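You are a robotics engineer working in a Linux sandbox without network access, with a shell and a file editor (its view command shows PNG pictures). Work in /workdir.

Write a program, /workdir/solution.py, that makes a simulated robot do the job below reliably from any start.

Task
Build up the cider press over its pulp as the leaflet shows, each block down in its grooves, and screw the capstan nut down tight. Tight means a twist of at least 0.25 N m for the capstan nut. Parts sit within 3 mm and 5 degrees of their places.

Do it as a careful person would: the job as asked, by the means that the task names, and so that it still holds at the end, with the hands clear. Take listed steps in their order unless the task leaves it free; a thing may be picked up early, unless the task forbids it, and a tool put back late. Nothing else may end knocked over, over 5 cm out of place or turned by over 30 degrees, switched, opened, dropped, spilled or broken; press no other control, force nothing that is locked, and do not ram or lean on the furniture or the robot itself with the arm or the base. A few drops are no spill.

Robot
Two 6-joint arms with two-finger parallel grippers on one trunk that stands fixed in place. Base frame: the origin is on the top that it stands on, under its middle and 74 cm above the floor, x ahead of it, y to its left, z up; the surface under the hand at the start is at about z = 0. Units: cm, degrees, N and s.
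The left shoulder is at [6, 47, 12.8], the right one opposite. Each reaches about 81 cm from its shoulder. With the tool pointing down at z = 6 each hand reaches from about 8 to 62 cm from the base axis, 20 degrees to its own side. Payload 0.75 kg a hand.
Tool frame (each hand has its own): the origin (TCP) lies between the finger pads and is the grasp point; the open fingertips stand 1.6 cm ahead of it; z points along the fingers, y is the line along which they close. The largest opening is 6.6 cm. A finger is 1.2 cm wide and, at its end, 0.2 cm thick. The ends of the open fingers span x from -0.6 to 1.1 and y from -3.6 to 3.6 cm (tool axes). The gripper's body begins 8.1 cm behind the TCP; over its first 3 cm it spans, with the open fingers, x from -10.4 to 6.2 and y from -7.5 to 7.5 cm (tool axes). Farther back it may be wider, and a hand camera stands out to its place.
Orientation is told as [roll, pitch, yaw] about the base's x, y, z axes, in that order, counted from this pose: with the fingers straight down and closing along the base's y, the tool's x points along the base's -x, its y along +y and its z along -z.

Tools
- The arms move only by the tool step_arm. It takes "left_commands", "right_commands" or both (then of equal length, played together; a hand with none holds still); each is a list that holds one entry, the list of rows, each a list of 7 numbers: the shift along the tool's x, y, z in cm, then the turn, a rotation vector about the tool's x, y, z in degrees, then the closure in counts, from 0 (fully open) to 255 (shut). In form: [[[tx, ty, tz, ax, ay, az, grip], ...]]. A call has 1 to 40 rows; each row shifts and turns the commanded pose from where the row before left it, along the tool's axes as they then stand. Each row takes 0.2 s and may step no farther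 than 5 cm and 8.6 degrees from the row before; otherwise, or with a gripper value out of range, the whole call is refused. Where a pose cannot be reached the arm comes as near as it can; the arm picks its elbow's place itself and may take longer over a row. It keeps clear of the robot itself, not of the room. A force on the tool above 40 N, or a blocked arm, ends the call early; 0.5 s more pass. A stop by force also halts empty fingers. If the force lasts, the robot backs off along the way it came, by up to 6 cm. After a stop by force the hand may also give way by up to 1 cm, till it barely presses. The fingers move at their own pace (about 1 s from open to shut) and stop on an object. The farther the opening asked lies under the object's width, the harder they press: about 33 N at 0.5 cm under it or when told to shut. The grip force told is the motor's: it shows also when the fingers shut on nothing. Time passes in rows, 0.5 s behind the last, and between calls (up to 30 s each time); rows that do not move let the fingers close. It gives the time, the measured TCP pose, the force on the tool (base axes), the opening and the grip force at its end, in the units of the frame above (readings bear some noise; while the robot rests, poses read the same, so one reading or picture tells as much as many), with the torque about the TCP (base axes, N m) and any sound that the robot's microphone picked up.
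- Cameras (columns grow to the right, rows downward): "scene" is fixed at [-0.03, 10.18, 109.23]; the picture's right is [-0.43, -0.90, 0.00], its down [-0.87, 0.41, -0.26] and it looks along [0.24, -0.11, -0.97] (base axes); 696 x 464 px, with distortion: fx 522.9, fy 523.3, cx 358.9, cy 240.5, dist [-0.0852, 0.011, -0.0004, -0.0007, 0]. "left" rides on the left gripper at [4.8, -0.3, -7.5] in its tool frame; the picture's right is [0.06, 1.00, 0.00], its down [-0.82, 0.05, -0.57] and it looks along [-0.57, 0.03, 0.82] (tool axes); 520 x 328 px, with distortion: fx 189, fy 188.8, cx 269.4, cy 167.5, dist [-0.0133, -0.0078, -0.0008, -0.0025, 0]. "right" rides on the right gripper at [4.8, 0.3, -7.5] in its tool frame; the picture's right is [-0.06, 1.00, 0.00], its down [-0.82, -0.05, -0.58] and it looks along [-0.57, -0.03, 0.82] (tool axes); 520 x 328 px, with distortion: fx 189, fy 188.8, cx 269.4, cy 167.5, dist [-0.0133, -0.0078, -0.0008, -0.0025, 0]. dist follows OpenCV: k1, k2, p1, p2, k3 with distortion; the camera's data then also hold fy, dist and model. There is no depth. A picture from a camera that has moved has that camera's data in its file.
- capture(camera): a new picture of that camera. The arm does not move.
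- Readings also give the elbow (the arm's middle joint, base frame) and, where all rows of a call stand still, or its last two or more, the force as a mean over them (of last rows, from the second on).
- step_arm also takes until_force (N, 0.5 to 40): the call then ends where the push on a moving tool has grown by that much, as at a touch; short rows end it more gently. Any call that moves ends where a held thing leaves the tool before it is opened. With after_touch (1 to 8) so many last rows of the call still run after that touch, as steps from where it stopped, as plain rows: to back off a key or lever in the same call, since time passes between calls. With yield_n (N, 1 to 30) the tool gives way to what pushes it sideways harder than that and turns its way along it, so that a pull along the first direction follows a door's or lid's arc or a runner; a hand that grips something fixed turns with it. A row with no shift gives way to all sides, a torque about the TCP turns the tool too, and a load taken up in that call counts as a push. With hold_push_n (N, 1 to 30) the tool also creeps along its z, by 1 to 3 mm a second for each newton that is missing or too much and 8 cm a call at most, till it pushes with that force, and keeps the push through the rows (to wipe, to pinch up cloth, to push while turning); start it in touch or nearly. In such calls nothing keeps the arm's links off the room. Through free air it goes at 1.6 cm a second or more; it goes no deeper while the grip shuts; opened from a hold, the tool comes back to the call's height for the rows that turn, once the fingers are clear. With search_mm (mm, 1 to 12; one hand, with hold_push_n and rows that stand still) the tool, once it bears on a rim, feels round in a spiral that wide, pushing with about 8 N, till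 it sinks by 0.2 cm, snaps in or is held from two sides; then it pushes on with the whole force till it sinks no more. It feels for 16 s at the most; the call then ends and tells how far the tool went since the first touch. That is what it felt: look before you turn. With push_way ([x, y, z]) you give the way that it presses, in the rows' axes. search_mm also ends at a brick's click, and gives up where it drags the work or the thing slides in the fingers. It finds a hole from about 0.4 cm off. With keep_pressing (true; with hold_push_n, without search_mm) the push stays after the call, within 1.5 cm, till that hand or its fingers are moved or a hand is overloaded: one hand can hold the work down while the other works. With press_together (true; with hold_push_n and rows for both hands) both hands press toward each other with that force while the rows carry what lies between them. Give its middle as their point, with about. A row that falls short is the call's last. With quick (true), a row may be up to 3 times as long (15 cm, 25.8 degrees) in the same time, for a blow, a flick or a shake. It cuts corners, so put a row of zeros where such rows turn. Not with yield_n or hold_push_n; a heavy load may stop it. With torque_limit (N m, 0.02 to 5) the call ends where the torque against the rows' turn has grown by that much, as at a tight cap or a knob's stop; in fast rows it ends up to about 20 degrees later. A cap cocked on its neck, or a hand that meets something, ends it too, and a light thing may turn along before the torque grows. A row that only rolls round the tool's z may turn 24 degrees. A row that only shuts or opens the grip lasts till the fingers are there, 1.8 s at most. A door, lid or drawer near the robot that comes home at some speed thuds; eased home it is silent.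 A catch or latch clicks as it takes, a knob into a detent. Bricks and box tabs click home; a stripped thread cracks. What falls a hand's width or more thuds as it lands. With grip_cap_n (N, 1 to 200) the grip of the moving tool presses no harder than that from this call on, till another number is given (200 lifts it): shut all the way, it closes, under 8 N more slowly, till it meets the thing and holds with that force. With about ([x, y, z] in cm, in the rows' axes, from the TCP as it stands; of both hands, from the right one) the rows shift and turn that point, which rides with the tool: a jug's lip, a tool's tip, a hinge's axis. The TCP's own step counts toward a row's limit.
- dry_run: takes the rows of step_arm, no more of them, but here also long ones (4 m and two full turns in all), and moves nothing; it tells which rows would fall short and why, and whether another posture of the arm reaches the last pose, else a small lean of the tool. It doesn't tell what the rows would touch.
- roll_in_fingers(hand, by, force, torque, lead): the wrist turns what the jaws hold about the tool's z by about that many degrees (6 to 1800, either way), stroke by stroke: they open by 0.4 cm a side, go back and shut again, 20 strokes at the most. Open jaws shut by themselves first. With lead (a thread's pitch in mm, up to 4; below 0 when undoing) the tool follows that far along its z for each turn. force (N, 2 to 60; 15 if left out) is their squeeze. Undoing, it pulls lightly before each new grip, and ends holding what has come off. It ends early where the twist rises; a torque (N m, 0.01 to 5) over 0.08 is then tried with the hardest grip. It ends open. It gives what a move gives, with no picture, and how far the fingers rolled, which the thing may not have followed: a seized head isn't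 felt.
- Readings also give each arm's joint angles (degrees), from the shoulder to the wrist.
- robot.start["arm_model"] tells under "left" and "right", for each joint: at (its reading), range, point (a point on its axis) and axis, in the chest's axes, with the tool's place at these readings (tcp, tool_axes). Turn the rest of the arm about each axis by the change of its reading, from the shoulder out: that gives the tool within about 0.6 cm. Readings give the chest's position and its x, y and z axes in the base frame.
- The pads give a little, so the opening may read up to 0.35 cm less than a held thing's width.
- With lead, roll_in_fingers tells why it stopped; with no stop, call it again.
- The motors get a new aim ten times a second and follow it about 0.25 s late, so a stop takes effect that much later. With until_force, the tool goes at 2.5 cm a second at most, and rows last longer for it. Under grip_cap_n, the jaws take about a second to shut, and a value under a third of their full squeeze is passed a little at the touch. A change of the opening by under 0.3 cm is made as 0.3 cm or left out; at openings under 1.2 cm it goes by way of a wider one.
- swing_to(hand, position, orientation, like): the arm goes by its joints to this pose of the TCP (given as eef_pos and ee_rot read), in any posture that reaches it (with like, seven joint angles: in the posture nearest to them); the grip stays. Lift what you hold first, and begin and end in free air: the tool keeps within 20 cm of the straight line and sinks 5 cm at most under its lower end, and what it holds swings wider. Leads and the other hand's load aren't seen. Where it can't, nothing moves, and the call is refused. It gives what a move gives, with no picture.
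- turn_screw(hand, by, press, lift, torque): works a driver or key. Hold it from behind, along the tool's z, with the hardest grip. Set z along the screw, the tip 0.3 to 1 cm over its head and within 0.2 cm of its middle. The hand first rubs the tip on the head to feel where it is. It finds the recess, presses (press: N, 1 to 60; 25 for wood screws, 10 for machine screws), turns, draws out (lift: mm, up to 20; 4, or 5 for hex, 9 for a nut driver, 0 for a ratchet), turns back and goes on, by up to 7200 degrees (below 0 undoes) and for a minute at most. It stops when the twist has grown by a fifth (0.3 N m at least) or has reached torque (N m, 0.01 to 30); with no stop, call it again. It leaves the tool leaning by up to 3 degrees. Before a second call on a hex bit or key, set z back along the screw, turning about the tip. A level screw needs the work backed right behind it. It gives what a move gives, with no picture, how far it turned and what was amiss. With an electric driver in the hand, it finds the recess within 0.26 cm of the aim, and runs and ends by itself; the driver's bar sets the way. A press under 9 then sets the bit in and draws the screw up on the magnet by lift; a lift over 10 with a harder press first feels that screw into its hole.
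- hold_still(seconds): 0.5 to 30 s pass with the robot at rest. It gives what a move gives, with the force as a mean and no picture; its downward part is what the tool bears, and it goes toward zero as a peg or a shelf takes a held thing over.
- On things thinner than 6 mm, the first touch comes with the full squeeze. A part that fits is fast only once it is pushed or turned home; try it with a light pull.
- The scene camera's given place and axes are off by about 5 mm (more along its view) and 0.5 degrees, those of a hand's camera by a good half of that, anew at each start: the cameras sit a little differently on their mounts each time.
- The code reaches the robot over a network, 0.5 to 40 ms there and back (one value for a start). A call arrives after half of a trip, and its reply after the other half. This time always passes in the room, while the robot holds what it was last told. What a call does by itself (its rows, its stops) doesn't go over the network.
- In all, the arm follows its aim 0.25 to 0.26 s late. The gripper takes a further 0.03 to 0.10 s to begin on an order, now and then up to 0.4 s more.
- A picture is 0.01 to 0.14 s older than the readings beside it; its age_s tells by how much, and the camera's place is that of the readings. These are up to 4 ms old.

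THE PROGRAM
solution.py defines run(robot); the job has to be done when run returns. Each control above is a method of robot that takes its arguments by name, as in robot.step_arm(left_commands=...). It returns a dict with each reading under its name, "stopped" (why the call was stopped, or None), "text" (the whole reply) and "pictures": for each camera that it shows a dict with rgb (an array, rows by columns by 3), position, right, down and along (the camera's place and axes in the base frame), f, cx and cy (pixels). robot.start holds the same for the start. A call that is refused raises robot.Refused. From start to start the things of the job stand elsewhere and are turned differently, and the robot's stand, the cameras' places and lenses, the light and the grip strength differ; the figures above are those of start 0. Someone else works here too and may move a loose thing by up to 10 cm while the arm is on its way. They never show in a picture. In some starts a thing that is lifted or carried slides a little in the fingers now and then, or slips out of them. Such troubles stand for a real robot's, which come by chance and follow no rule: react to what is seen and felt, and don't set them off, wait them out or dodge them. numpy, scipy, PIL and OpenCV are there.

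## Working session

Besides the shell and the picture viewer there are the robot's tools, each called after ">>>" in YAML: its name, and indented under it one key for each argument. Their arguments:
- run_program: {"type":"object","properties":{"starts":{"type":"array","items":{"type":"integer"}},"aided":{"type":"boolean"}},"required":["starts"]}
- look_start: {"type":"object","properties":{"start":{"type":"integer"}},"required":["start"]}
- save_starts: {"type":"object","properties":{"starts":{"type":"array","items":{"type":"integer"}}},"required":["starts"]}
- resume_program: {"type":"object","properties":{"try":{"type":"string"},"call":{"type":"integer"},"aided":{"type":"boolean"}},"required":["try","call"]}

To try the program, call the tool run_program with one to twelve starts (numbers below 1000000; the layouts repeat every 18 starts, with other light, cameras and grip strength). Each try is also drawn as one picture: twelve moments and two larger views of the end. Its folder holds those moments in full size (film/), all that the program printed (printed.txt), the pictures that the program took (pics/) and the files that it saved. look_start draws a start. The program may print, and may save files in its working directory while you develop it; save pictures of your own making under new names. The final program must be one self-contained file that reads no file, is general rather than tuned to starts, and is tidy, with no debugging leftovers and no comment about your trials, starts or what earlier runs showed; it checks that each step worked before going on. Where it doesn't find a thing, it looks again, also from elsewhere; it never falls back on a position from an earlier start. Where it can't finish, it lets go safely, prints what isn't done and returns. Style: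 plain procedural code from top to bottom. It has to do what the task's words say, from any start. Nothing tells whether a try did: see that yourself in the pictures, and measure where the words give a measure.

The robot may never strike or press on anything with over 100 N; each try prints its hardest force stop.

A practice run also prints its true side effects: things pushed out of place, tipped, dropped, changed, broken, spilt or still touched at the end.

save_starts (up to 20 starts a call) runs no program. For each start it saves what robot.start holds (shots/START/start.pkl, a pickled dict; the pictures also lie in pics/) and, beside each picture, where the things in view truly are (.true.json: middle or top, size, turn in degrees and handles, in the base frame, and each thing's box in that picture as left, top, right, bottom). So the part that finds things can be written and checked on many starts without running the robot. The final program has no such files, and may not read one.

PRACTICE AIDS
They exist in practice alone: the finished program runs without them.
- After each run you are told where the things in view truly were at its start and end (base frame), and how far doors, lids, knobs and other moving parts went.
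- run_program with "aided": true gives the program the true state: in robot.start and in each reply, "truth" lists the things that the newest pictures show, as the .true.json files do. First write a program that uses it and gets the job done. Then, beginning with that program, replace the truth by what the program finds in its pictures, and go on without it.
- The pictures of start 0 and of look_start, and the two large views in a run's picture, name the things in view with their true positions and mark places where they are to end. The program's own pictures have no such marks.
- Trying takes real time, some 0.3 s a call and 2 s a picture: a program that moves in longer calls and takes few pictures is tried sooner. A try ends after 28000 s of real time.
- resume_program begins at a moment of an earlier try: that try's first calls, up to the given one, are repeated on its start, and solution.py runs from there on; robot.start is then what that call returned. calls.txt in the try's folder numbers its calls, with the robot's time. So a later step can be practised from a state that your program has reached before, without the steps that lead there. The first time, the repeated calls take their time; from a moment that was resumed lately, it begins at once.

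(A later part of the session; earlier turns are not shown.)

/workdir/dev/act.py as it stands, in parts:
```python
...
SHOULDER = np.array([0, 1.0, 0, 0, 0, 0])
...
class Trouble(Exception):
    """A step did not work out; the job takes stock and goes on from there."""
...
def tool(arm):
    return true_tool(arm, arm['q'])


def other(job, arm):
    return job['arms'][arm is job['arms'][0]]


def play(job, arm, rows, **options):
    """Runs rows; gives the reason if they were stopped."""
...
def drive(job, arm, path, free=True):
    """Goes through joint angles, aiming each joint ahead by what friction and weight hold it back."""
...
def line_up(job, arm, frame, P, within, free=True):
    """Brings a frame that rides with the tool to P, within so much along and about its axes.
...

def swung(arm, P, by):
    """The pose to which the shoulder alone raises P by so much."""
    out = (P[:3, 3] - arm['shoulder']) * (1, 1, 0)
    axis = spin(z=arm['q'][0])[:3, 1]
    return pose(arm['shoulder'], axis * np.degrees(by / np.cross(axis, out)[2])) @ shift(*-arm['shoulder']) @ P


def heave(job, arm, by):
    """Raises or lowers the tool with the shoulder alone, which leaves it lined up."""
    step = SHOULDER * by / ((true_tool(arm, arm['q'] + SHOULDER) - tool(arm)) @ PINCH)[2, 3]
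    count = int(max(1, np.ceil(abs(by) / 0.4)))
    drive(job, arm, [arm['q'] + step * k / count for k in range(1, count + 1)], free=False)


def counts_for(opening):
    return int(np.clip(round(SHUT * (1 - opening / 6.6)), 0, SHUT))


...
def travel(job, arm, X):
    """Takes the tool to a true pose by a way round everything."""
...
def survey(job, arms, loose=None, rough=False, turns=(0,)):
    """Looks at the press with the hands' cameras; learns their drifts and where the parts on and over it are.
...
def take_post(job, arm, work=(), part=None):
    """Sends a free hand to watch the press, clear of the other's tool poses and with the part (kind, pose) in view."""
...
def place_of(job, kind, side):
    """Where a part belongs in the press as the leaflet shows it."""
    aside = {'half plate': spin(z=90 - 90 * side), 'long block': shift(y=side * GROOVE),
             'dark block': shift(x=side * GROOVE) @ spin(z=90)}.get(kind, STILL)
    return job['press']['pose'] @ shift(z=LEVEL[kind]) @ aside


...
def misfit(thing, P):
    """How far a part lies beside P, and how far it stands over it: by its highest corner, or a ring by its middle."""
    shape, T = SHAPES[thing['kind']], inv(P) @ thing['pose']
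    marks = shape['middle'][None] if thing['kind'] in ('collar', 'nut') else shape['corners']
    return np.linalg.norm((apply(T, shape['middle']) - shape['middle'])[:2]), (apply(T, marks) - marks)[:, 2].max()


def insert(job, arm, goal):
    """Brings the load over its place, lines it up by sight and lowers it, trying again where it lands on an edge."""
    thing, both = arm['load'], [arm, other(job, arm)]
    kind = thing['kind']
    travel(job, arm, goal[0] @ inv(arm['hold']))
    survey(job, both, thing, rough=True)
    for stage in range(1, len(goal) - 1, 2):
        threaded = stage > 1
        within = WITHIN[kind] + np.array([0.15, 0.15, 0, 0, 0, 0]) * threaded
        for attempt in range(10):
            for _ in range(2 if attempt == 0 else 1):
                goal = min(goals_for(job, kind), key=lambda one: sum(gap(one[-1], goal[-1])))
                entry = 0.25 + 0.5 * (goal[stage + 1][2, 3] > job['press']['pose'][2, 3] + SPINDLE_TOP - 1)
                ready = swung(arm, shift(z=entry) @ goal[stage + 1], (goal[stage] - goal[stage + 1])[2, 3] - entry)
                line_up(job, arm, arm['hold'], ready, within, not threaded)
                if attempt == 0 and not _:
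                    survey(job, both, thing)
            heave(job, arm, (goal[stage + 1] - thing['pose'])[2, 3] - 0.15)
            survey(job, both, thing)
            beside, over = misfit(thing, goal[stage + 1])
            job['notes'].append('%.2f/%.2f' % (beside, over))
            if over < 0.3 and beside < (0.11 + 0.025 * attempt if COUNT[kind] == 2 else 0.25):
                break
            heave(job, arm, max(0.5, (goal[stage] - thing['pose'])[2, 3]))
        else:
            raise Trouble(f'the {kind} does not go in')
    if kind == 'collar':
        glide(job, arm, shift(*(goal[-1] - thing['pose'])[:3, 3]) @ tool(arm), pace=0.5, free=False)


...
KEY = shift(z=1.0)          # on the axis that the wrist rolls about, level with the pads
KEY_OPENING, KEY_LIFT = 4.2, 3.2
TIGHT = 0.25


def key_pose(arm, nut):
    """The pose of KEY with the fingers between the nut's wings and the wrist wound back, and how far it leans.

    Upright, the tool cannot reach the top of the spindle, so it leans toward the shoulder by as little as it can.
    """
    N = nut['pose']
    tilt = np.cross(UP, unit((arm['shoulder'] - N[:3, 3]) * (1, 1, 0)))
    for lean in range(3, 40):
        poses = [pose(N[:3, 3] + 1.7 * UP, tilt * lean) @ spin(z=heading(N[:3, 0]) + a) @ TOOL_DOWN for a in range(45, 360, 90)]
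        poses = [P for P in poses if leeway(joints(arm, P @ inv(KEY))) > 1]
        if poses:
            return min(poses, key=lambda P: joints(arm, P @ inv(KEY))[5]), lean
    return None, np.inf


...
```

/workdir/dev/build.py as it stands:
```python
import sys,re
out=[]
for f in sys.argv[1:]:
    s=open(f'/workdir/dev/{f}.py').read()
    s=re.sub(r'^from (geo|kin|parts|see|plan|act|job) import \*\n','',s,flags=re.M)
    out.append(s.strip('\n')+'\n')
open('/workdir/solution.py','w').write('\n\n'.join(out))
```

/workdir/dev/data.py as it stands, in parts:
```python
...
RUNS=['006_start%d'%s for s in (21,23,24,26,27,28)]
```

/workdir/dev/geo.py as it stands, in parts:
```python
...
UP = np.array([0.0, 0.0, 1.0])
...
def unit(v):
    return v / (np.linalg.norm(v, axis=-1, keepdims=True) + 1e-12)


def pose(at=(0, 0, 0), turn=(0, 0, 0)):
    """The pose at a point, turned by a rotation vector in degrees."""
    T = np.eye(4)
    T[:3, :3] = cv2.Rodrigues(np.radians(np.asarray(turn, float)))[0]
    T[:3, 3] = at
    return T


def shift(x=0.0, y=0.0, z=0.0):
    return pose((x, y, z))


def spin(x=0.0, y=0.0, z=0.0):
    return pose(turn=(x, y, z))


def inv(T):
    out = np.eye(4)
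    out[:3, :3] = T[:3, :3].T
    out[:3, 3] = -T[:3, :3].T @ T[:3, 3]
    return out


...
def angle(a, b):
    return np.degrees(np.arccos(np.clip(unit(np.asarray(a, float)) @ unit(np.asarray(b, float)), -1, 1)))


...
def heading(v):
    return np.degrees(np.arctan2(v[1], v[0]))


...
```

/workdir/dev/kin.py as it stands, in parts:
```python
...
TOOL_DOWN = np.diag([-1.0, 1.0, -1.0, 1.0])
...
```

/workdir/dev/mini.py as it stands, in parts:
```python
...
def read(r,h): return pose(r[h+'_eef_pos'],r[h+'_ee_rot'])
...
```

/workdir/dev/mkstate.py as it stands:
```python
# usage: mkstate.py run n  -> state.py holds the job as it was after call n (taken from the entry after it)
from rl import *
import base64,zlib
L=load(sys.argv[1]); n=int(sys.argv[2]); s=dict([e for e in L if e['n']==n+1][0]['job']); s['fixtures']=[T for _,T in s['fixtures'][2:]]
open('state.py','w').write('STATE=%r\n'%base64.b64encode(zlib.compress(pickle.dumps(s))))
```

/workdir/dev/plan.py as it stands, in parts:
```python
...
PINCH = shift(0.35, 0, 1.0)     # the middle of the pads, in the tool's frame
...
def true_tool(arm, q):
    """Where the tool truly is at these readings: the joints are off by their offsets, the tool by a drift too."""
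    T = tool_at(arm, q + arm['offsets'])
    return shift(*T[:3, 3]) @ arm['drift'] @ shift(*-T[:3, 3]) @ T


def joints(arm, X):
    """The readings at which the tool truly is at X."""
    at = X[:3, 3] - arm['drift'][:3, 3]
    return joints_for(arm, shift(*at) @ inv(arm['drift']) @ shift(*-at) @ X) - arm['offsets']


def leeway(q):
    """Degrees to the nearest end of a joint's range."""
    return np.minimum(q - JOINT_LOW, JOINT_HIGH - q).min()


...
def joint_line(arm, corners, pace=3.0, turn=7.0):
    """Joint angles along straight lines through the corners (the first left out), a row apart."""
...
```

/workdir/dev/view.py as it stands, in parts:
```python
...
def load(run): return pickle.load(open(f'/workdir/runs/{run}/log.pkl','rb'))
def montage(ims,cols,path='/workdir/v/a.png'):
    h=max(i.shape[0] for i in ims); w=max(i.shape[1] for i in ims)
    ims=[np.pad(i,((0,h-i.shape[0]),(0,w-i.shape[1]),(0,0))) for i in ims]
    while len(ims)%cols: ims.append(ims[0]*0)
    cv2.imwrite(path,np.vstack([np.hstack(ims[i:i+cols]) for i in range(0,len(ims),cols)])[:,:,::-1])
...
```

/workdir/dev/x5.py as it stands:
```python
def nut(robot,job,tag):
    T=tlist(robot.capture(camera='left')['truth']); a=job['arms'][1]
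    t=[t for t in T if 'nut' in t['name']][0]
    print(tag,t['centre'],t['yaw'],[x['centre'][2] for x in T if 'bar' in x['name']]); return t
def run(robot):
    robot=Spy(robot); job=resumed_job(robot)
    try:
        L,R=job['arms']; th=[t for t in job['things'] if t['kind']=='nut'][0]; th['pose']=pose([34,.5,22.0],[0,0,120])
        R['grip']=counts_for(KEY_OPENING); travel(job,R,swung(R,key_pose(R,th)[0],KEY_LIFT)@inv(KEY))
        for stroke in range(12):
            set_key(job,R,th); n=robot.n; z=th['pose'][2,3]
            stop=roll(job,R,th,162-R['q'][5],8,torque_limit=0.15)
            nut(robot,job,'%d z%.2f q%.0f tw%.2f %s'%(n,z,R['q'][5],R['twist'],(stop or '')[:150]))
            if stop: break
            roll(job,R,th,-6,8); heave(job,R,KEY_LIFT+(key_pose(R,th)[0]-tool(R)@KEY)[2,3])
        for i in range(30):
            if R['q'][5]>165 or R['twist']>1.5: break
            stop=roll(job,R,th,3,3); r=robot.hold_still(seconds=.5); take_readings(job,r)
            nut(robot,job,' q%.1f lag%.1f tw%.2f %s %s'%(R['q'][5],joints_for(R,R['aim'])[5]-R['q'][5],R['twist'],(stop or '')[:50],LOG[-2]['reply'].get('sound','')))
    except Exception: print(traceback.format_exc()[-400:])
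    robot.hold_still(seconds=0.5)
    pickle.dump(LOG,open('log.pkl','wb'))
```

```bash
cd /workdir/dev; export OPENBLAS_NUM_THREADS=1; python3 - <<'EOF'
s=open('act.py').read()
a=s.index('def key_pose(')
s=s[:a]+'''def key_pose(job, arm, nut):
    """The pose of KEY with the fingers between the nut's wings and the wrist wound back, and how far it leans.

    Upright, the tool cannot reach the top of the spindle, so it leans toward the shoulder by as little as it can.
    """
    at = np.r_[job['press']['pose'][:2, 3], nut['pose'][2, 3] + 1.8]
    tilt = np.cross(UP, unit((arm['shoulder'] - at) * (1, 1, 0)))
    for lean in range(3, 40):
        poses = [pose(at, tilt * lean) @ spin(z=heading(nut['pose'][:3, 0]) + a) @ TOOL_DOWN for a in range(45, 360, 90)]
        postures = [joints(arm, P @ inv(KEY)) for P in poses]
        choices = [(q[5], P) for q, P in zip(postures, poses) if leeway(q) > 1 and q[2] > 28]
        if choices:
            return min(choices, key=lambda choice: choice[0])[1], lean
    return None, np.inf


def set_key(job, arm, nut):
    """From over the nut, winds the wrist back and lowers the fingers between the wings."""
    for _ in range(4):
        lifted = joints(arm, swung(arm, key_pose(job, arm, nut)[0], KEY_LIFT) @ inv(KEY))
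        drive(job, arm, joint_line(arm, [arm['q'], lifted], turn=8))
        if not survey(job, [arm, other(job, arm)], nut, turns=(0, -18, 18, -36, 36)):
            raise Trouble('the nut does not show on the spindle')
        P = key_pose(job, arm, nut)[0]
        line_up(job, arm, KEY, swung(arm, P, KEY_LIFT), (0.15, 0.15, 0.45, 2.5, 2.5, 3))
        heave(job, arm, (P - tool(arm) @ KEY)[2, 3] + 0.25)
        if abs((P - tool(arm) @ KEY)[2, 3]) > 0.3:
            heave(job, arm, np.clip((P - tool(arm) @ KEY)[2, 3], -0.7, 0.7))
        if (tool(arm) @ KEY - P)[2, 3] < 0.45:
            drive(job, arm, [arm['q']], free=False)
            return
        heave(job, arm, KEY_LIFT - (tool(arm) @ KEY - P)[2, 3])
    raise Trouble("the fingers do not go between the nut's wings")


def roll(job, arm, nut, by, step, **options):
    """Rolls the wrist, and the nut with it; gives the reason if it was stopped."""
    before, count = arm['q'][5], int(np.ceil(abs(by) / step))
    stopped = play(job, arm, [[0.0] * 5 + [float(by / count), arm['grip']]] * count, **options)
    if by > 0:
        nut['pose'] = nut['pose'] @ spin(z=before - arm['q'][5])
    return stopped
'''
open('act.py','w').write(s)
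s=open('x5.py').read()
s=s.replace("; th['pose']=pose([34,.5,22.0],[0,0,120])","").replace("; travel(job,R,swung(R,key_pose(R,th)[0],KEY_LIFT)@inv(KEY))","; R['sag']=-.45*SHOULDER").replace("key_pose(R,th)","key_pose(job,R,th)")
s=s.replace("'%d z%.2f q%.0f","'%d z%.2f lean%.0f key%s q%.0f").replace("%(n,z,R['q'][5]","%(n,z,angle(-tool(R)[:3,2],UP),(tool(R)@KEY)[:3,3].round(1),R['q'][5]")
open('x5.py','w').write(s)
EOF
python3 mkstate.py 018_start0 52; python3 build.py geo kin parts plan act harness state x5
```

```text
(no output)
```

>>> resume_program:
  try: "018_start0"
  call: 326
  aided: true

```text
start 0: the program ran to its end; ended at 851 s after 87 calls; force stops 0; side effects: juicing nut is still touched; picture: runs/019_start0/film.png
truly, at the start (base frame, cm): half plate middle [23.6, 19.9, 2.9], turned -9.0 degrees; half plate middle [40.9, 21.9, 2.9], turned 91.0 degrees; long block middle [22.0, -29.1, 2.4], turned -52.0 degrees; long block middle [48.1, -30.9, 2.4], turned 178.0 degrees; dark block middle [15.9, -15.8, 1.3], turned -87.0 degrees; dark block middle [47.3, -15.8, 2.4], turned -57.0 degrees; thrust bar middle [31.0, 35.0, 2.7], turned 0.0 degrees; brass collar middle [38.0, -30.5, 2.4], turned -90.0 degrees; capstan nut middle [27.2, -38.9, 2.3], turned 70.0 degrees; basket press middle [32.8, 0.5, 11.9], turned -90.0 degrees; cider press board middle [34.0, 0.5, 1.3], turned -90.0 degrees; cider press leaflet middle [62.9, 3.4, 13.3], turned -88.0 degrees
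truly, at the end (base frame, cm): half plate middle [37.7, 0.3, 15.4], turned -90.0 degrees; half plate middle [30.4, 0.4, 15.4], turned 90.0 degrees; long block middle [34.2, 3.7, 16.3], turned 0.0 degrees; long block middle [34.2, -2.9, 16.3], turned 180.0 degrees; dark block middle [37.6, 0.5, 18.3], turned 90.0 degrees; dark block middle [30.9, 0.5, 18.3], turned -90.0 degrees; thrust bar middle [34.0, 0.5, 19.7], turned -179.0 degrees; brass collar middle [34.1, 0.4, 20.6], turned 120.0 degrees; capstan nut middle [34.0, 0.5, 22.1], turned 72.0 degrees; basket press middle [32.8, 0.5, 11.9], turned -90.0 degrees; cider press board middle [34.0, 0.5, 1.3], turned -90.0 degrees; cider press leaflet middle [62.9, 3.4, 13.3], turned -88.0 degrees
5 z21.22 lean16 key[34.2  0.4 23.2] q162 tw0.03  [34.0, 0.5, 22.4] -56.0 [19.7]
15 z21.09 lean14 key[34.2  0.2 22.8] q162 tw0.08  [34.0, 0.5, 22.2] 38.0 [19.7]
26 z20.95 lean14 key[34.1  0.2 22.7] q161 tw0.09  [34.0, 0.5, 22.1] 130.0 [19.7]
36 z20.81 lean15 key[33.9  0.4 22.6] q-80 tw0.01 stopped in row 6 (right hand): the torque grew by the amount asked; the commanded pose is now the measured one [34.0, 0.5, 22.1] 106.0 [19.7]
 q-78.7 lag1.6 tw0.21   [34.0, 0.5, 22.1] 106.0 [19.7]
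 q-76.1 lag2.0 tw0.31   [34.0, 0.5, 22.1] 104.0 [19.7]
 q-73.5 lag2.4 tw0.37   [34.0, 0.5, 22.1] 102.0 [19.7]
 q-70.8 lag2.7 tw0.37   [34.0, 0.5, 22.1] 99.0 [19.7]
 q-68.2 lag3.1 tw0.51   [34.0, 0.5, 22.1] 97.0 [19.7]
 q-65.4 lag3.3 tw0.50   [34.0, 0.5, 22.1] 94.0 [19.7]
 q-62.6 lag3.4 tw0.60   [34.0, 0.5, 22.1] 91.0 [19.7]
 q-60.3 lag4.2 tw0.71   [34.0, 0.5, 22.1] 89.0 [19.7]
 q-57.8 lag4.7 tw0.79   [34.0, 0.5, 22.1] 87.0 [19.7]
 q-55.6 lag5.5 tw0.89   [34.0, 0.5, 22.1] 85.0 [19.7]
 q-53.2 lag6.1 tw1.01   [34.0, 0.5, 22.1] 83.0 [19.7]
 q-51.1 lag7.0 tw1.08   [34.0, 0.5, 22.1] 81.0 [19.7]
 q-48.5 lag7.4 tw1.26   [34.0, 0.5, 22.1] 79.0 [19.7]
 q-46.1 lag8.0 tw1.33   [34.0, 0.5, 22.1] 76.0 [19.7]
 q-44.0 lag8.9 tw1.49   [34.0, 0.5, 22.1] 74.0 [19.7]
 q-41.4 lag9.3 tw1.53   [34.0, 0.5, 22.1] 72.0 [19.7]
```

```bash
cd /workdir/dev; export OPENBLAS_NUM_THREADS=1; python3 - <<'EOF'
s=open('act.py').read()
a=s.index('def swung('); b=s.index('def counts_for')
s=s[:a]+'''def raised(arm, q, by):
    """The posture in which the shoulder alone has raised the tool by so much."""
    return q + SHOULDER * by / ((true_tool(arm, q + SHOULDER) - true_tool(arm, q)) @ PINCH)[2, 3]


def swung(arm, frame, P, by):
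    """The pose from which the shoulder alone lowers a frame that rides with the tool by so much to P."""
    return true_tool(arm, raised(arm, joints(arm, P @ inv(frame)), by)) @ frame


def heave(job, arm, by):
    """Raises or lowers the tool with the shoulder alone, which leaves it lined up."""
    drive(job, arm, joint_line(arm, [arm['q'], raised(arm, arm['q'], by)], pace=0.4), free=False)


'''+s[b:]
s=s.replace("ready = swung(arm, shift(z=entry)","ready = swung(arm, arm['hold'], shift(z=entry)")
s=s.replace("joints(arm, swung(arm, key_pose(job, arm, nut)[0], KEY_LIFT) @ inv(KEY))","raised(arm, joints(arm, key_pose(job, arm, nut)[0] @ inv(KEY)), KEY_LIFT)")
s=s.replace("swung(arm, P, KEY_LIFT)","swung(arm, KEY, P, KEY_LIFT)")
s=s.replace("TIGHT = 0.25\n","FIRM = 0.6                  # N m: well over the twist asked for, since the reading holds the wrist's friction too\n")
s+='''

def screw_down(job, nut):
    """Turns the nut down stroke by stroke, the fingers as a key between its wings, until it is tight."""
    arm = min(job['arms'], key=lambda one: key_pose(job, one, nut)[1])
    P = key_pose(job, arm, nut)[0]
    if P is None:
        raise Trouble('the nut is out of reach')
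    take_post(job, other(job, arm), [P @ spin(z=a) @ inv(KEY) for a in range(270, -1, -45)])
    arm['grip'] = counts_for(KEY_OPENING)
    travel(job, arm, swung(arm, KEY, P, KEY_LIFT) @ inv(KEY))
    survey(job, [arm], rough=True)
    for _ in range(16):
        set_key(job, arm, nut)
        if roll(job, arm, nut, 160 - arm['q'][5], 8, torque_limit=0.15):
            for _ in range(20):
                if arm['twist'] < FIRM and arm['q'][5] < 168:
                    roll(job, arm, nut, 3, 3)
        twist = arm['twist']
        roll(job, arm, nut, -6 - 6 * max(twist, 0), 8)
        heave(job, arm, KEY_LIFT + (key_pose(job, arm, nut)[0] - tool(arm) @ KEY)[2, 3])
        job['notes'].append('%.2f/%.2f' % (misfit(nut, place_of(job, 'nut', 1))[1], twist))
        if twist >= FIRM and misfit(nut, place_of(job, 'nut', 1))[1] < 0.25:
            return twist
    raise Trouble('the nut does not come down tight')
'''
open('act.py','w').write(s)
EOF
python3 -c "
from rl import *
print([ (e['n'],l) for e in load('019_start0') for l in e['reply'].get('text','').split('\n') if 'sound' in l.lower() or 'crack' in l])
ims=[]
for r in RUNS:
    L=load(r); p=[l for l in L if l['hand']=='scene'][-1]['pic']; ims.append(p['rgb'][20:420,90:620]); print(r,p['position'],p['along'],[l['tag'] for l in L if l['hand']=='scene'])
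montage(ims,3)
"
```

```text
[]
006_start21 [-10.34  -0.5  140.97] [ 0.28  0.04 -0.96] ['scene']
006_start23 [  4.76  24.4  112.68] [ 0.12 -0.22 -0.97] ['scene']
006_start24 [ -41.06 -106.5   134.13] [ 0.37  0.59 -0.72] ['scene']
006_start26 [  2.08  17.17 107.35] [ 0.14 -0.14 -0.98] ['scene']
006_start27 [-12.05  22.53 139.25] [ 0.25 -0.18 -0.95] ['scene']
006_start28 [ -0.23  -1.41 112.33] [ 0.2   0.06 -0.98] ['scene']
```

View /workdir/v/a.png

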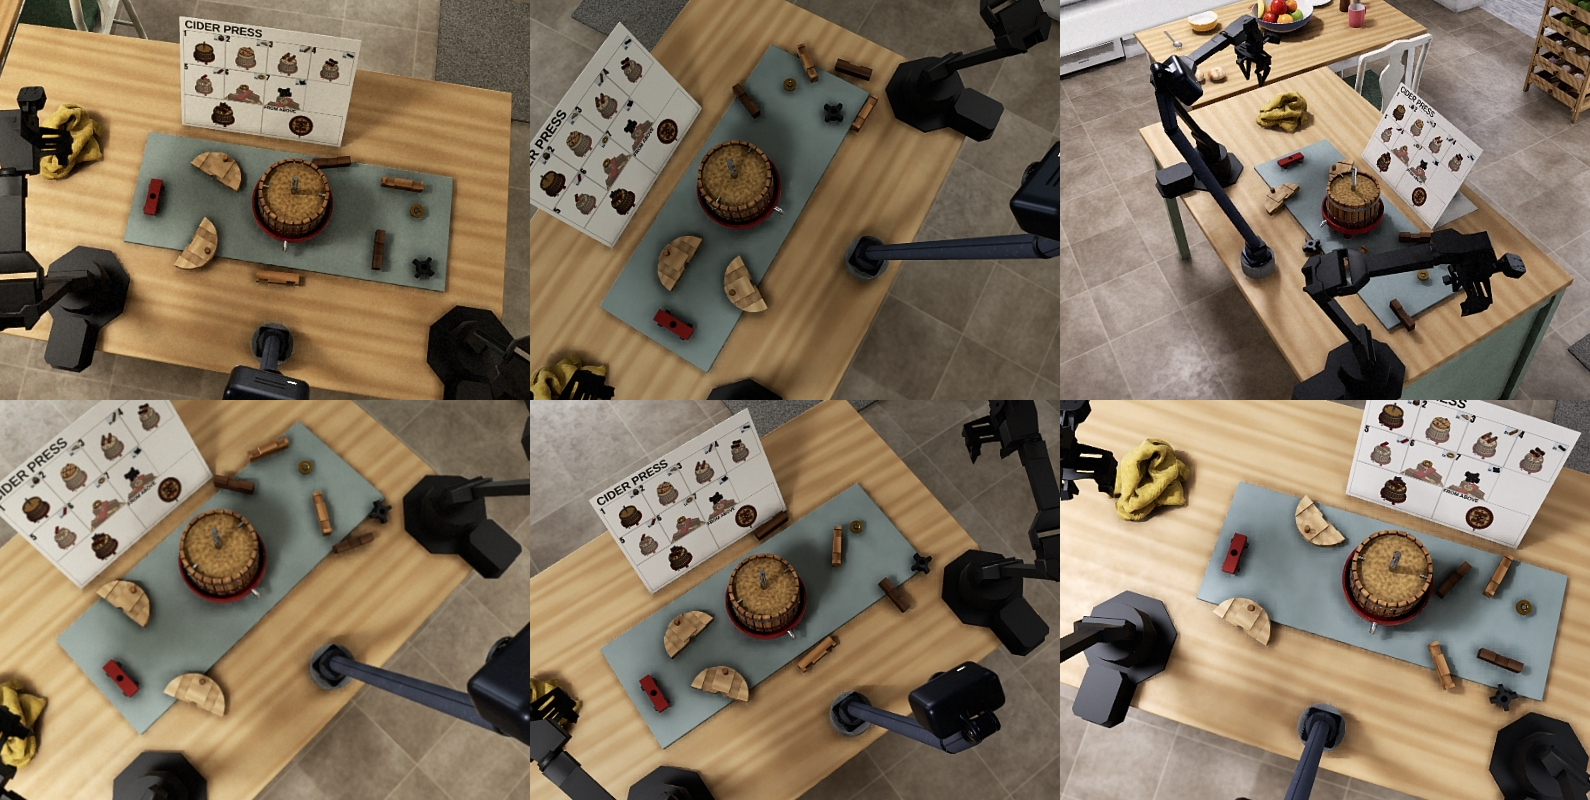

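```bash
cd /workdir; ls; ls dev; wc -l dev/*.py
```

```text
dev
pics
runs
shots
solution.py
start0
v
act.py
build.py
data.py
dims.py
drifts.pkl
drifts_015_start13.pkl
drifts_015_start4.pkl
geo.py
harness.py
kin.py
mini.py
mkstate.py
mounts.pkl
old
parts.py
plan.py
poses0.pkl
refit.py
rl.py
state.py
t1.py
t10.py
t11.py
t12.py
t13.py
t14.py
t15.py
t16.py
t17.py
t18.py
t19.py
t2.py
t20.py
t21.py
t22.py
t23.py
t24.py
t25.py
t26.py
t3.py
t4.py
t5.py
t6.py
t7.py
t8.py
t9.py
view.py
x1.py
x2.py
x3.py
x4.py
x5.py
   525 dev/act.py
     7 dev/build.py
    19 dev/data.py
    34 dev/dims.py
   322 dev/geo.py
    45 dev/harness.py
    57 dev/kin.py
    27 dev/mini.py
     5 dev/mkstate.py
    50 dev/parts.py
   186 dev/plan.py
    39 dev/refit.py
    34 dev/rl.py
     1 dev/state.py
    28 dev/t1.py
    12 dev/t10.py
     8 dev/t11.py
    10 dev/t12.py
    30 dev/t13.py
     9 dev/t14.py
     3 dev/t15.py
     6 dev/t16.py
    12 dev/t17.py
     8 dev/t18.py
     7 dev/t19.py
    27 dev/t2.py
     4 dev/t20.py
    25 dev/t21.py
    52 dev/t22.py
     7 dev/t23.py
    16 dev/t24.py
    19 dev/t25.py
    28 dev/t26.py
    24 dev/t3.py
    32 dev/t4.py
     8 dev/t5.py
    19 dev/t6.py
    19 dev/t7.py
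    13 dev/t8.py
    29 dev/t9.py
    12 dev/view.py
    19 dev/x1.py
    29 dev/x2.py
    20 dev/x3.py
    14 dev/x4.py
    22 dev/x5.py
  1922 total
```

```bash
cd /workdir/dev; cat geo.py
```

```text
import cv2
import numpy as np
from scipy.optimize import least_squares
from scipy.spatial import ConvexHull
from scipy.spatial.transform import Rotation

# ---------------------------------------------------------------- poses (4 x 4, cm and degrees)

UP = np.array([0.0, 0.0, 1.0])
STILL = np.eye(4)


def unit(v):
    return v / (np.linalg.norm(v, axis=-1, keepdims=True) + 1e-12)


def pose(at=(0, 0, 0), turn=(0, 0, 0)):
    """The pose at a point, turned by a rotation vector in degrees."""
    T = np.eye(4)
    T[:3, :3] = cv2.Rodrigues(np.radians(np.asarray(turn, float)))[0]
    T[:3, 3] = at
    return T


def shift(x=0.0, y=0.0, z=0.0):
    return pose((x, y, z))


def spin(x=0.0, y=0.0, z=0.0):
    return pose(turn=(x, y, z))


def inv(T):
    out = np.eye(4)
    out[:3, :3] = T[:3, :3].T
    out[:3, 3] = -T[:3, :3].T @ T[:3, 3]
    return out


def apply(T, points):
    return np.asarray(points) @ T[:3, :3].T + T[:3, 3]


def six(T):
    """A pose as its shift and its rotation vector."""
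    return np.r_[T[:3, 3], Rotation.from_matrix(T[:3, :3]).as_rotvec(degrees=True)]


def gap(A, B):
    """Distance and angle between two poses."""
    d = six(inv(A) @ B)
    return np.linalg.norm(d[:3]), np.linalg.norm(d[3:])


def angle(a, b):
    return np.degrees(np.arccos(np.clip(unit(np.asarray(a, float)) @ unit(np.asarray(b, float)), -1, 1)))


def wrap(a, period=360.0):
    return (a + period / 2) % period - period / 2


def heading(v):
    return np.degrees(np.arctan2(v[1], v[0]))


# ---------------------------------------------------------------- shapes, as unions of convex solids


def box(x0, x1, y0, y1, z0, z1):
    return np.array([[x, y, z] for x in (x0, x1) for y in (y0, y1) for z in (z0, z1)], float)


def prism(outline, z0, z1):
    return np.array([[x, y, z] for x, y in outline for z in (z0, z1)], float)


def arc(radius, start=0.0, end=360.0, step=15.0):
    a = np.radians(np.linspace(start, end, int(np.ceil(abs(end - start) / step)) + 1))
    return radius * np.c_[np.cos(a), np.sin(a)]


def disc(radius, z0, z1, x=0.0, step=15.0):
    return prism(arc(radius, step=step)[:-1] + (x, 0), z0, z1)


def depth_in(shape, points):
    """How far points lie outside a shape; below 0 inside."""
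    d = points @ shape['planes'][:, :3].T + shape['planes'][:, 3]
    return np.maximum.reduceat(d, shape['first'], axis=1).min(axis=1)


def make_shape(solids, bore=None, spacing=0.2, unseen=0):
    """Planes and edge samples of a union of convex solids.

    bore is (radius, heights of its rims) of a hole along z; the last `unseen` solids give no edges.
    """
    planes, first, samples = [], [], []
    for k, corners in enumerate(solids):
        hull = ConvexHull(corners)
        first.append(len(planes))
        planes += list(np.unique(hull.equations.round(6) + 0.0, axis=0))
        if k >= len(solids) - unseen:
            continue
        for i, near in enumerate(hull.neighbors):
            for corner, j in enumerate(near):
                n1, n2 = hull.equations[i, :3], hull.equations[j, :3]
                if j > i and n1 @ n2 < 0.99999:
                    a, b = corners[np.delete(hull.simplices[i], corner)]
                    count = max(1, round(np.linalg.norm(b - a) / spacing))
                    samples += [np.r_[a + (b - a) * (s + 0.5) / count, unit(b - a), n1, n2] for s in range(count)]
    corners = np.vstack(solids)
    shape = {'planes': np.array(planes), 'first': np.array(first), 'solids': solids, 'corners': corners,
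             'low': corners.min(axis=0), 'high': corners.max(axis=0)}
    shape['middle'] = (shape['low'] + shape['high']) / 2
    samples = np.array(samples).reshape(-1, 12)
    across = np.cross(samples[:, 3:6], samples[:, 6:9])
    filled = sum(depth_in(shape, samples[:, :3] + 0.06 * (np.cos(a) * samples[:, 6:9] + np.sin(a) * across)) < 0
                 for a in np.radians(np.arange(22.5, 360, 45)))
    smooth = np.sum(samples[:, 6:9] * samples[:, 9:12], axis=1) > 0.9
    samples = samples[np.where(smooth, filled < 6, (filled != 4) & (filled < 8))]
    if bore:
        samples = samples[np.hypot(samples[:, 0], samples[:, 1]) > bore[0]]
        ring = np.array([[x, y, z, -y / bore[0], x / bore[0], 0, 0, 0, 1, 1, 0, 0]
                         for x, y in arc(bore[0], step=12)[:-1] for z in bore[1]])
        samples = np.vstack([samples, ring[depth_in(shape, ring[:, :3]) < 0.01]])
    shape.update(points=samples[:, :3], along=samples[:, 3:6], face1=samples[:, 6:9], face2=samples[:, 9:12])
    shape['smooth'] = np.sum(shape['face1'] * shape['face2'], axis=1) > 0.9
    return shape


def hidden_by(shape, eye, points, margin=-0.02):
    """Which points the shape, grown by the margin, hides from the eye (all in the shape's frame)."""
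    planes = shape['planes']
    at_eye = planes[:, :3] @ eye + planes[:, 3] - margin
    rate = (points - eye) @ planes[:, :3].T
    rate[np.abs(rate) < 1e-9] = 1e-9
    t = -at_eye / rate
    enter = np.maximum.reduceat(np.where(rate < 0, t, 0.0), shape['first'], axis=1)
    leave = np.minimum.reduceat(np.where(rate > 0, t, 1.0), shape['first'], axis=1)
    return (np.maximum(enter, 0) < np.minimum(leave, 1)).any(axis=1)


# ---------------------------------------------------------------- pictures

PAD = 60                    # pixels round the edge maps


def make_view(picture):
    """A picture with its lens and the camera's pose as it is read."""
    T = np.eye(4)
    T[:3, :3] = Rotation.from_matrix(np.c_[picture['right'], picture['down'], picture['along']]).as_matrix()
    T[:3, 3] = picture['position']
    rgb = np.asarray(picture['rgb'], np.float32)
    tone = cv2.GaussianBlur(np.sqrt(rgb + 12.0) * 16.0, (0, 0), 0.6)
    return {'rgb': rgb, 'tone': tone, 'read': T, 'dist': np.asarray(picture.get('dist', np.zeros(5)), float),
            'f': np.array([picture['f'], picture.get('fy', picture['f'])]),
            'c': np.array([picture['cx'], picture['cy']])}


def project(view, points):
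    """Pixels of points in the camera's frame."""
    z = np.maximum(points[..., 2], 0.5)
    x, y = np.clip(points[..., 0] / z, -2, 2), np.clip(points[..., 1] / z, -2, 2)
    k1, k2, p1, p2, k3 = view['dist']
    r2 = x * x + y * y
    bend = 1 + r2 * (k1 + r2 * (k2 + r2 * k3))
    u = x * bend + 2 * p1 * x * y + p2 * (r2 + 2 * x * x)
    v = y * bend + p1 * (r2 + 2 * y * y) + 2 * p2 * x * y
    return np.stack([u, v], axis=-1) * view['f'] + view['c']


def in_picture(view, pixels, border=2):
    h, w = view['rgb'].shape[:2]
    return (pixels >= border).all(axis=-1) & (pixels[..., 0] < w - 1 - border) & (pixels[..., 1] < h - 1 - border)


def read_at(image, pixels):
    flat = pixels.reshape(-1, pixels.shape[-2], 2).astype(np.float32)
    values = cv2.remap(image, flat, None, cv2.INTER_LINEAR, borderMode=cv2.BORDER_REPLICATE)
    return values.reshape(pixels.shape[:-1] + image.shape[2:])


def seen_edges(view, shape, T, screens=()):
    """The edge samples of a shape at T (camera's frame) that show: points, pixels and normals in the picture.

    screens lists (shape, pose, margin) of what may stand in front.
    """
    eye = inv(T)[:3, 3]
    sight = eye - shape['points']
    front1, front2 = np.sum(shape['face1'] * sight, axis=1) > 0, np.sum(shape['face2'] * sight, axis=1) > 0
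    keep = np.where(shape['smooth'], front1 != front2, front1 | front2)
    points, along = shape['points'][keep], shape['along'][keep]
    placed = apply(T, points)
    keep = in_picture(view, project(view, placed)) & (placed[:, 2] > 1)
    points, along = points[keep], along[keep]
    keep = ~hidden_by(shape, eye, points)
    for other, S, margin in screens:
        keep &= ~hidden_by(other, inv(S)[:3, 3], apply(inv(S) @ T, points), margin)
    points, along = points[keep], along[keep]
    pixels = project(view, apply(T, points))
    tangent = unit(project(view, apply(T, points + 0.02 * along)) - pixels)
    return points, pixels, np.c_[-tangent[:, 1], tangent[:, 0]]


def edge_profiles(view, pixels, normals, span):
    """The strength of the picture's edges along each normal, every half pixel."""
    steps = np.arange(-span - 1, span + 1.01, 0.5)
    line = pixels[:, None] + steps[None, :, None] * normals[:, None]
    side = np.c_[normals[:, 1], -normals[:, 0]][:, None]
    tone = sum(read_at(view['tone'], line + s * side) for s in (-1.5, 0, 1.5)) / 3
    step = tone[:, 2:] - tone[:, :-2]
    grey = step.mean(axis=2, keepdims=True)
    return steps[1:-1], np.sqrt(grey[..., 0] ** 2 + 4 * np.mean((step - grey) ** 2, axis=2))


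def edge_peaks(view, pixels, normals, span, count=4):
    """The places of the strongest edges along each normal and how far to trust them."""
    steps, strength = edge_profiles(view, pixels, normals, span)
    left, mid, right = strength[:, :-2], strength[:, 1:-1], strength[:, 2:]
    peak = np.where((mid > left) & (mid >= right), mid, 0)
    place = steps[1:-1] + 0.25 * np.clip((left - right) / np.minimum(left - 2 * mid + right, -1e-6), -1, 1)
    order = np.argsort(-peak, axis=1)[:, :count]
    peak = np.take_along_axis(peak, order, axis=1)
    return np.take_along_axis(place, order, axis=1), peak ** 2 / (peak ** 2 + 36)


def fit(view, shape, T, stiff, screens=(), spans=(8, 5, 3, 2), prior=None):
    """Moves a shape (pose T in the camera's frame) onto the picture's edges, held to the prior by a stiffness.

    Gives the pose, the share of its edges that was found, their number and the information matrix.
    """
    prior = T if prior is None else prior
    found, info = np.zeros(1), np.zeros((6, 6))
    for span in spans:
        points, pixels, normals = seen_edges(view, shape, T, screens)
        if len(points) < 12:
            return T, 0.0, 0, np.zeros((6, 6))
        places, trust = edge_peaks(view, pixels, normals, span)
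        for width in span * np.array([0.6, 0.45, 0.35, 0.3]):
            placed = apply(T, points)
            off = places - np.sum((project(view, placed) - pixels) * normals, axis=1)[:, None]
            weight = trust * np.exp(-0.5 * (off / width) ** 2)
            found = weight.max(axis=1)
            error = np.sum(weight * off, axis=1) / (weight.sum(axis=1) + 1e-9)
            pull = normals * view['f'] / placed[:, 2:]
            pull = np.c_[pull, -np.sum(pull * placed[:, :2], axis=1) / placed[:, 2]] @ T[:3, :3]
            J = np.c_[pull, np.radians(np.cross(points, pull))]
            weighted = J.T * found / (8 * width ** 2)
            info = weighted @ J
            move = np.linalg.solve(info + stiff, weighted @ error - stiff @ six(inv(prior) @ T))
            T = T @ pose(move[:3], move[3:])
    return T, float(found.mean()), len(found), info


def edge_maps(view):
    """For eight directions of the normal, how much each pixel looks like an edge."""
    if 'maps' not in view:
        dx, dy = (cv2.Sobel(view['tone'], cv2.CV_32F, *order, scale=1 / 8) for order in ((1, 0), (0, 1)))
        strength = []
        for a in np.radians(np.arange(0, 180, 22.5)):
            step = dx * np.float32(np.cos(a)) + dy * np.float32(np.sin(a))
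            grey = step.mean(axis=2)
            strength.append(np.sqrt(grey ** 2 + 4 * np.mean((step - grey[..., None]) ** 2, axis=2)))
        clean = [np.maximum(strength[k] - 1.5 * strength[k - 4], 0) ** 2 for k in range(8)]
        view['maps'] = np.array([cv2.copyMakeBorder(cv2.GaussianBlur(m / (m + 16), (0, 0), 1.0), *[PAD] * 4,
                                                    cv2.BORDER_CONSTANT, value=0.1) for m in clean])
    return view['maps']


def slide(view, pixels, normals, reach):
    """How well edge samples match the picture, for every shift of up to so many pixels."""
    maps, pick = edge_maps(view), slice(None, None, len(pixels) // 250 + 1)
    bins = np.round(np.arctan2(normals[pick, 1], normals[pick, 0]) * 8 / np.pi).astype(int) % 8
    corners, size = np.round(pixels[pick]).astype(int) + PAD - reach, 2 * reach + 1
    return sum(maps[k, y:y + size, x:x + size] for k, (x, y) in zip(bins, corners)) / len(bins)


def locate(view, shape, T, stiff, screens, reach, moves=(STILL,)):
    """Like fit, but first slides the shape over the picture by up to reach cm, after each of some moves."""
    depth = np.linalg.norm(apply(T, shape['middle']))
    reach = int(min(PAD, reach * view['f'][0] / max(depth, 8)))
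    starts = []
    for guess in (T @ move for move in moves):
        points, pixels, normals = seen_edges(view, shape, guess, screens)
        if len(points) >= 12:
            score = slide(view, pixels, normals, reach)
            tops = np.argwhere(score == cv2.dilate(score, np.ones((7, 7))))
            away = np.median(apply(guess, points)[:, 2]) / view['f'][0]
            starts += [(score[y, x], shift((x - reach) * away, (y - reach) * away) @ guess) for y, x in tops]
    starts = [T] + [start for _, start in sorted(starts, key=lambda start: -start[0])[:3]]
    fits = [fit(view, shape, start, stiff, screens, prior=T) for start in starts]
    moves = [six(inv(T) @ found[0]) for found in fits]
    return fits[np.argmax([found[1] - 0.002 * move @ stiff @ move for found, move in zip(fits, moves)])]


def carried_over(T):
    """Turns a small move of a frame into the move that it gives the pose T in it, in T's own axes."""
    A = np.kron(np.eye(2), T[:3, :3].T)
    A[:3, 3:] = T[:3, :3].T @ np.radians(np.cross(np.eye(3), T[:3, 3])).T
    return A


def stiffness(slack, T=STILL):
    """The information on a pose T in a frame that may be off by so much along and about the frame's axes."""
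    A = carried_over(T)
    return np.linalg.inv(A @ np.diag(np.square(slack)) @ A.T)


def reconcile(poses, slacks, sightings):
    """The poses of cameras and things that agree best with all sightings (camera, thing, pose, information)."""
    best = list(poses)
    for _ in range(3):
        H = np.diag(1 / np.concatenate(slacks) ** 2)
        pull = H @ np.concatenate([six(inv(now) @ T) for now, T in zip(best, poses)])
        for camera, thing, T, info in sightings:
            now = inv(best[camera]) @ best[thing]
            J = np.zeros((6, len(pull)))
            J[:, 6 * thing:6 * thing + 6], J[:, 6 * camera:6 * camera + 6] = np.eye(6), -carried_over(now)
            H, pull = H + J.T @ info @ J, pull + J.T @ info @ six(inv(now) @ T)
        best = [T @ pose(move[:3], move[3:]) for T, move in zip(best, np.linalg.solve(H, pull).reshape(-1, 6))]
    return best
```

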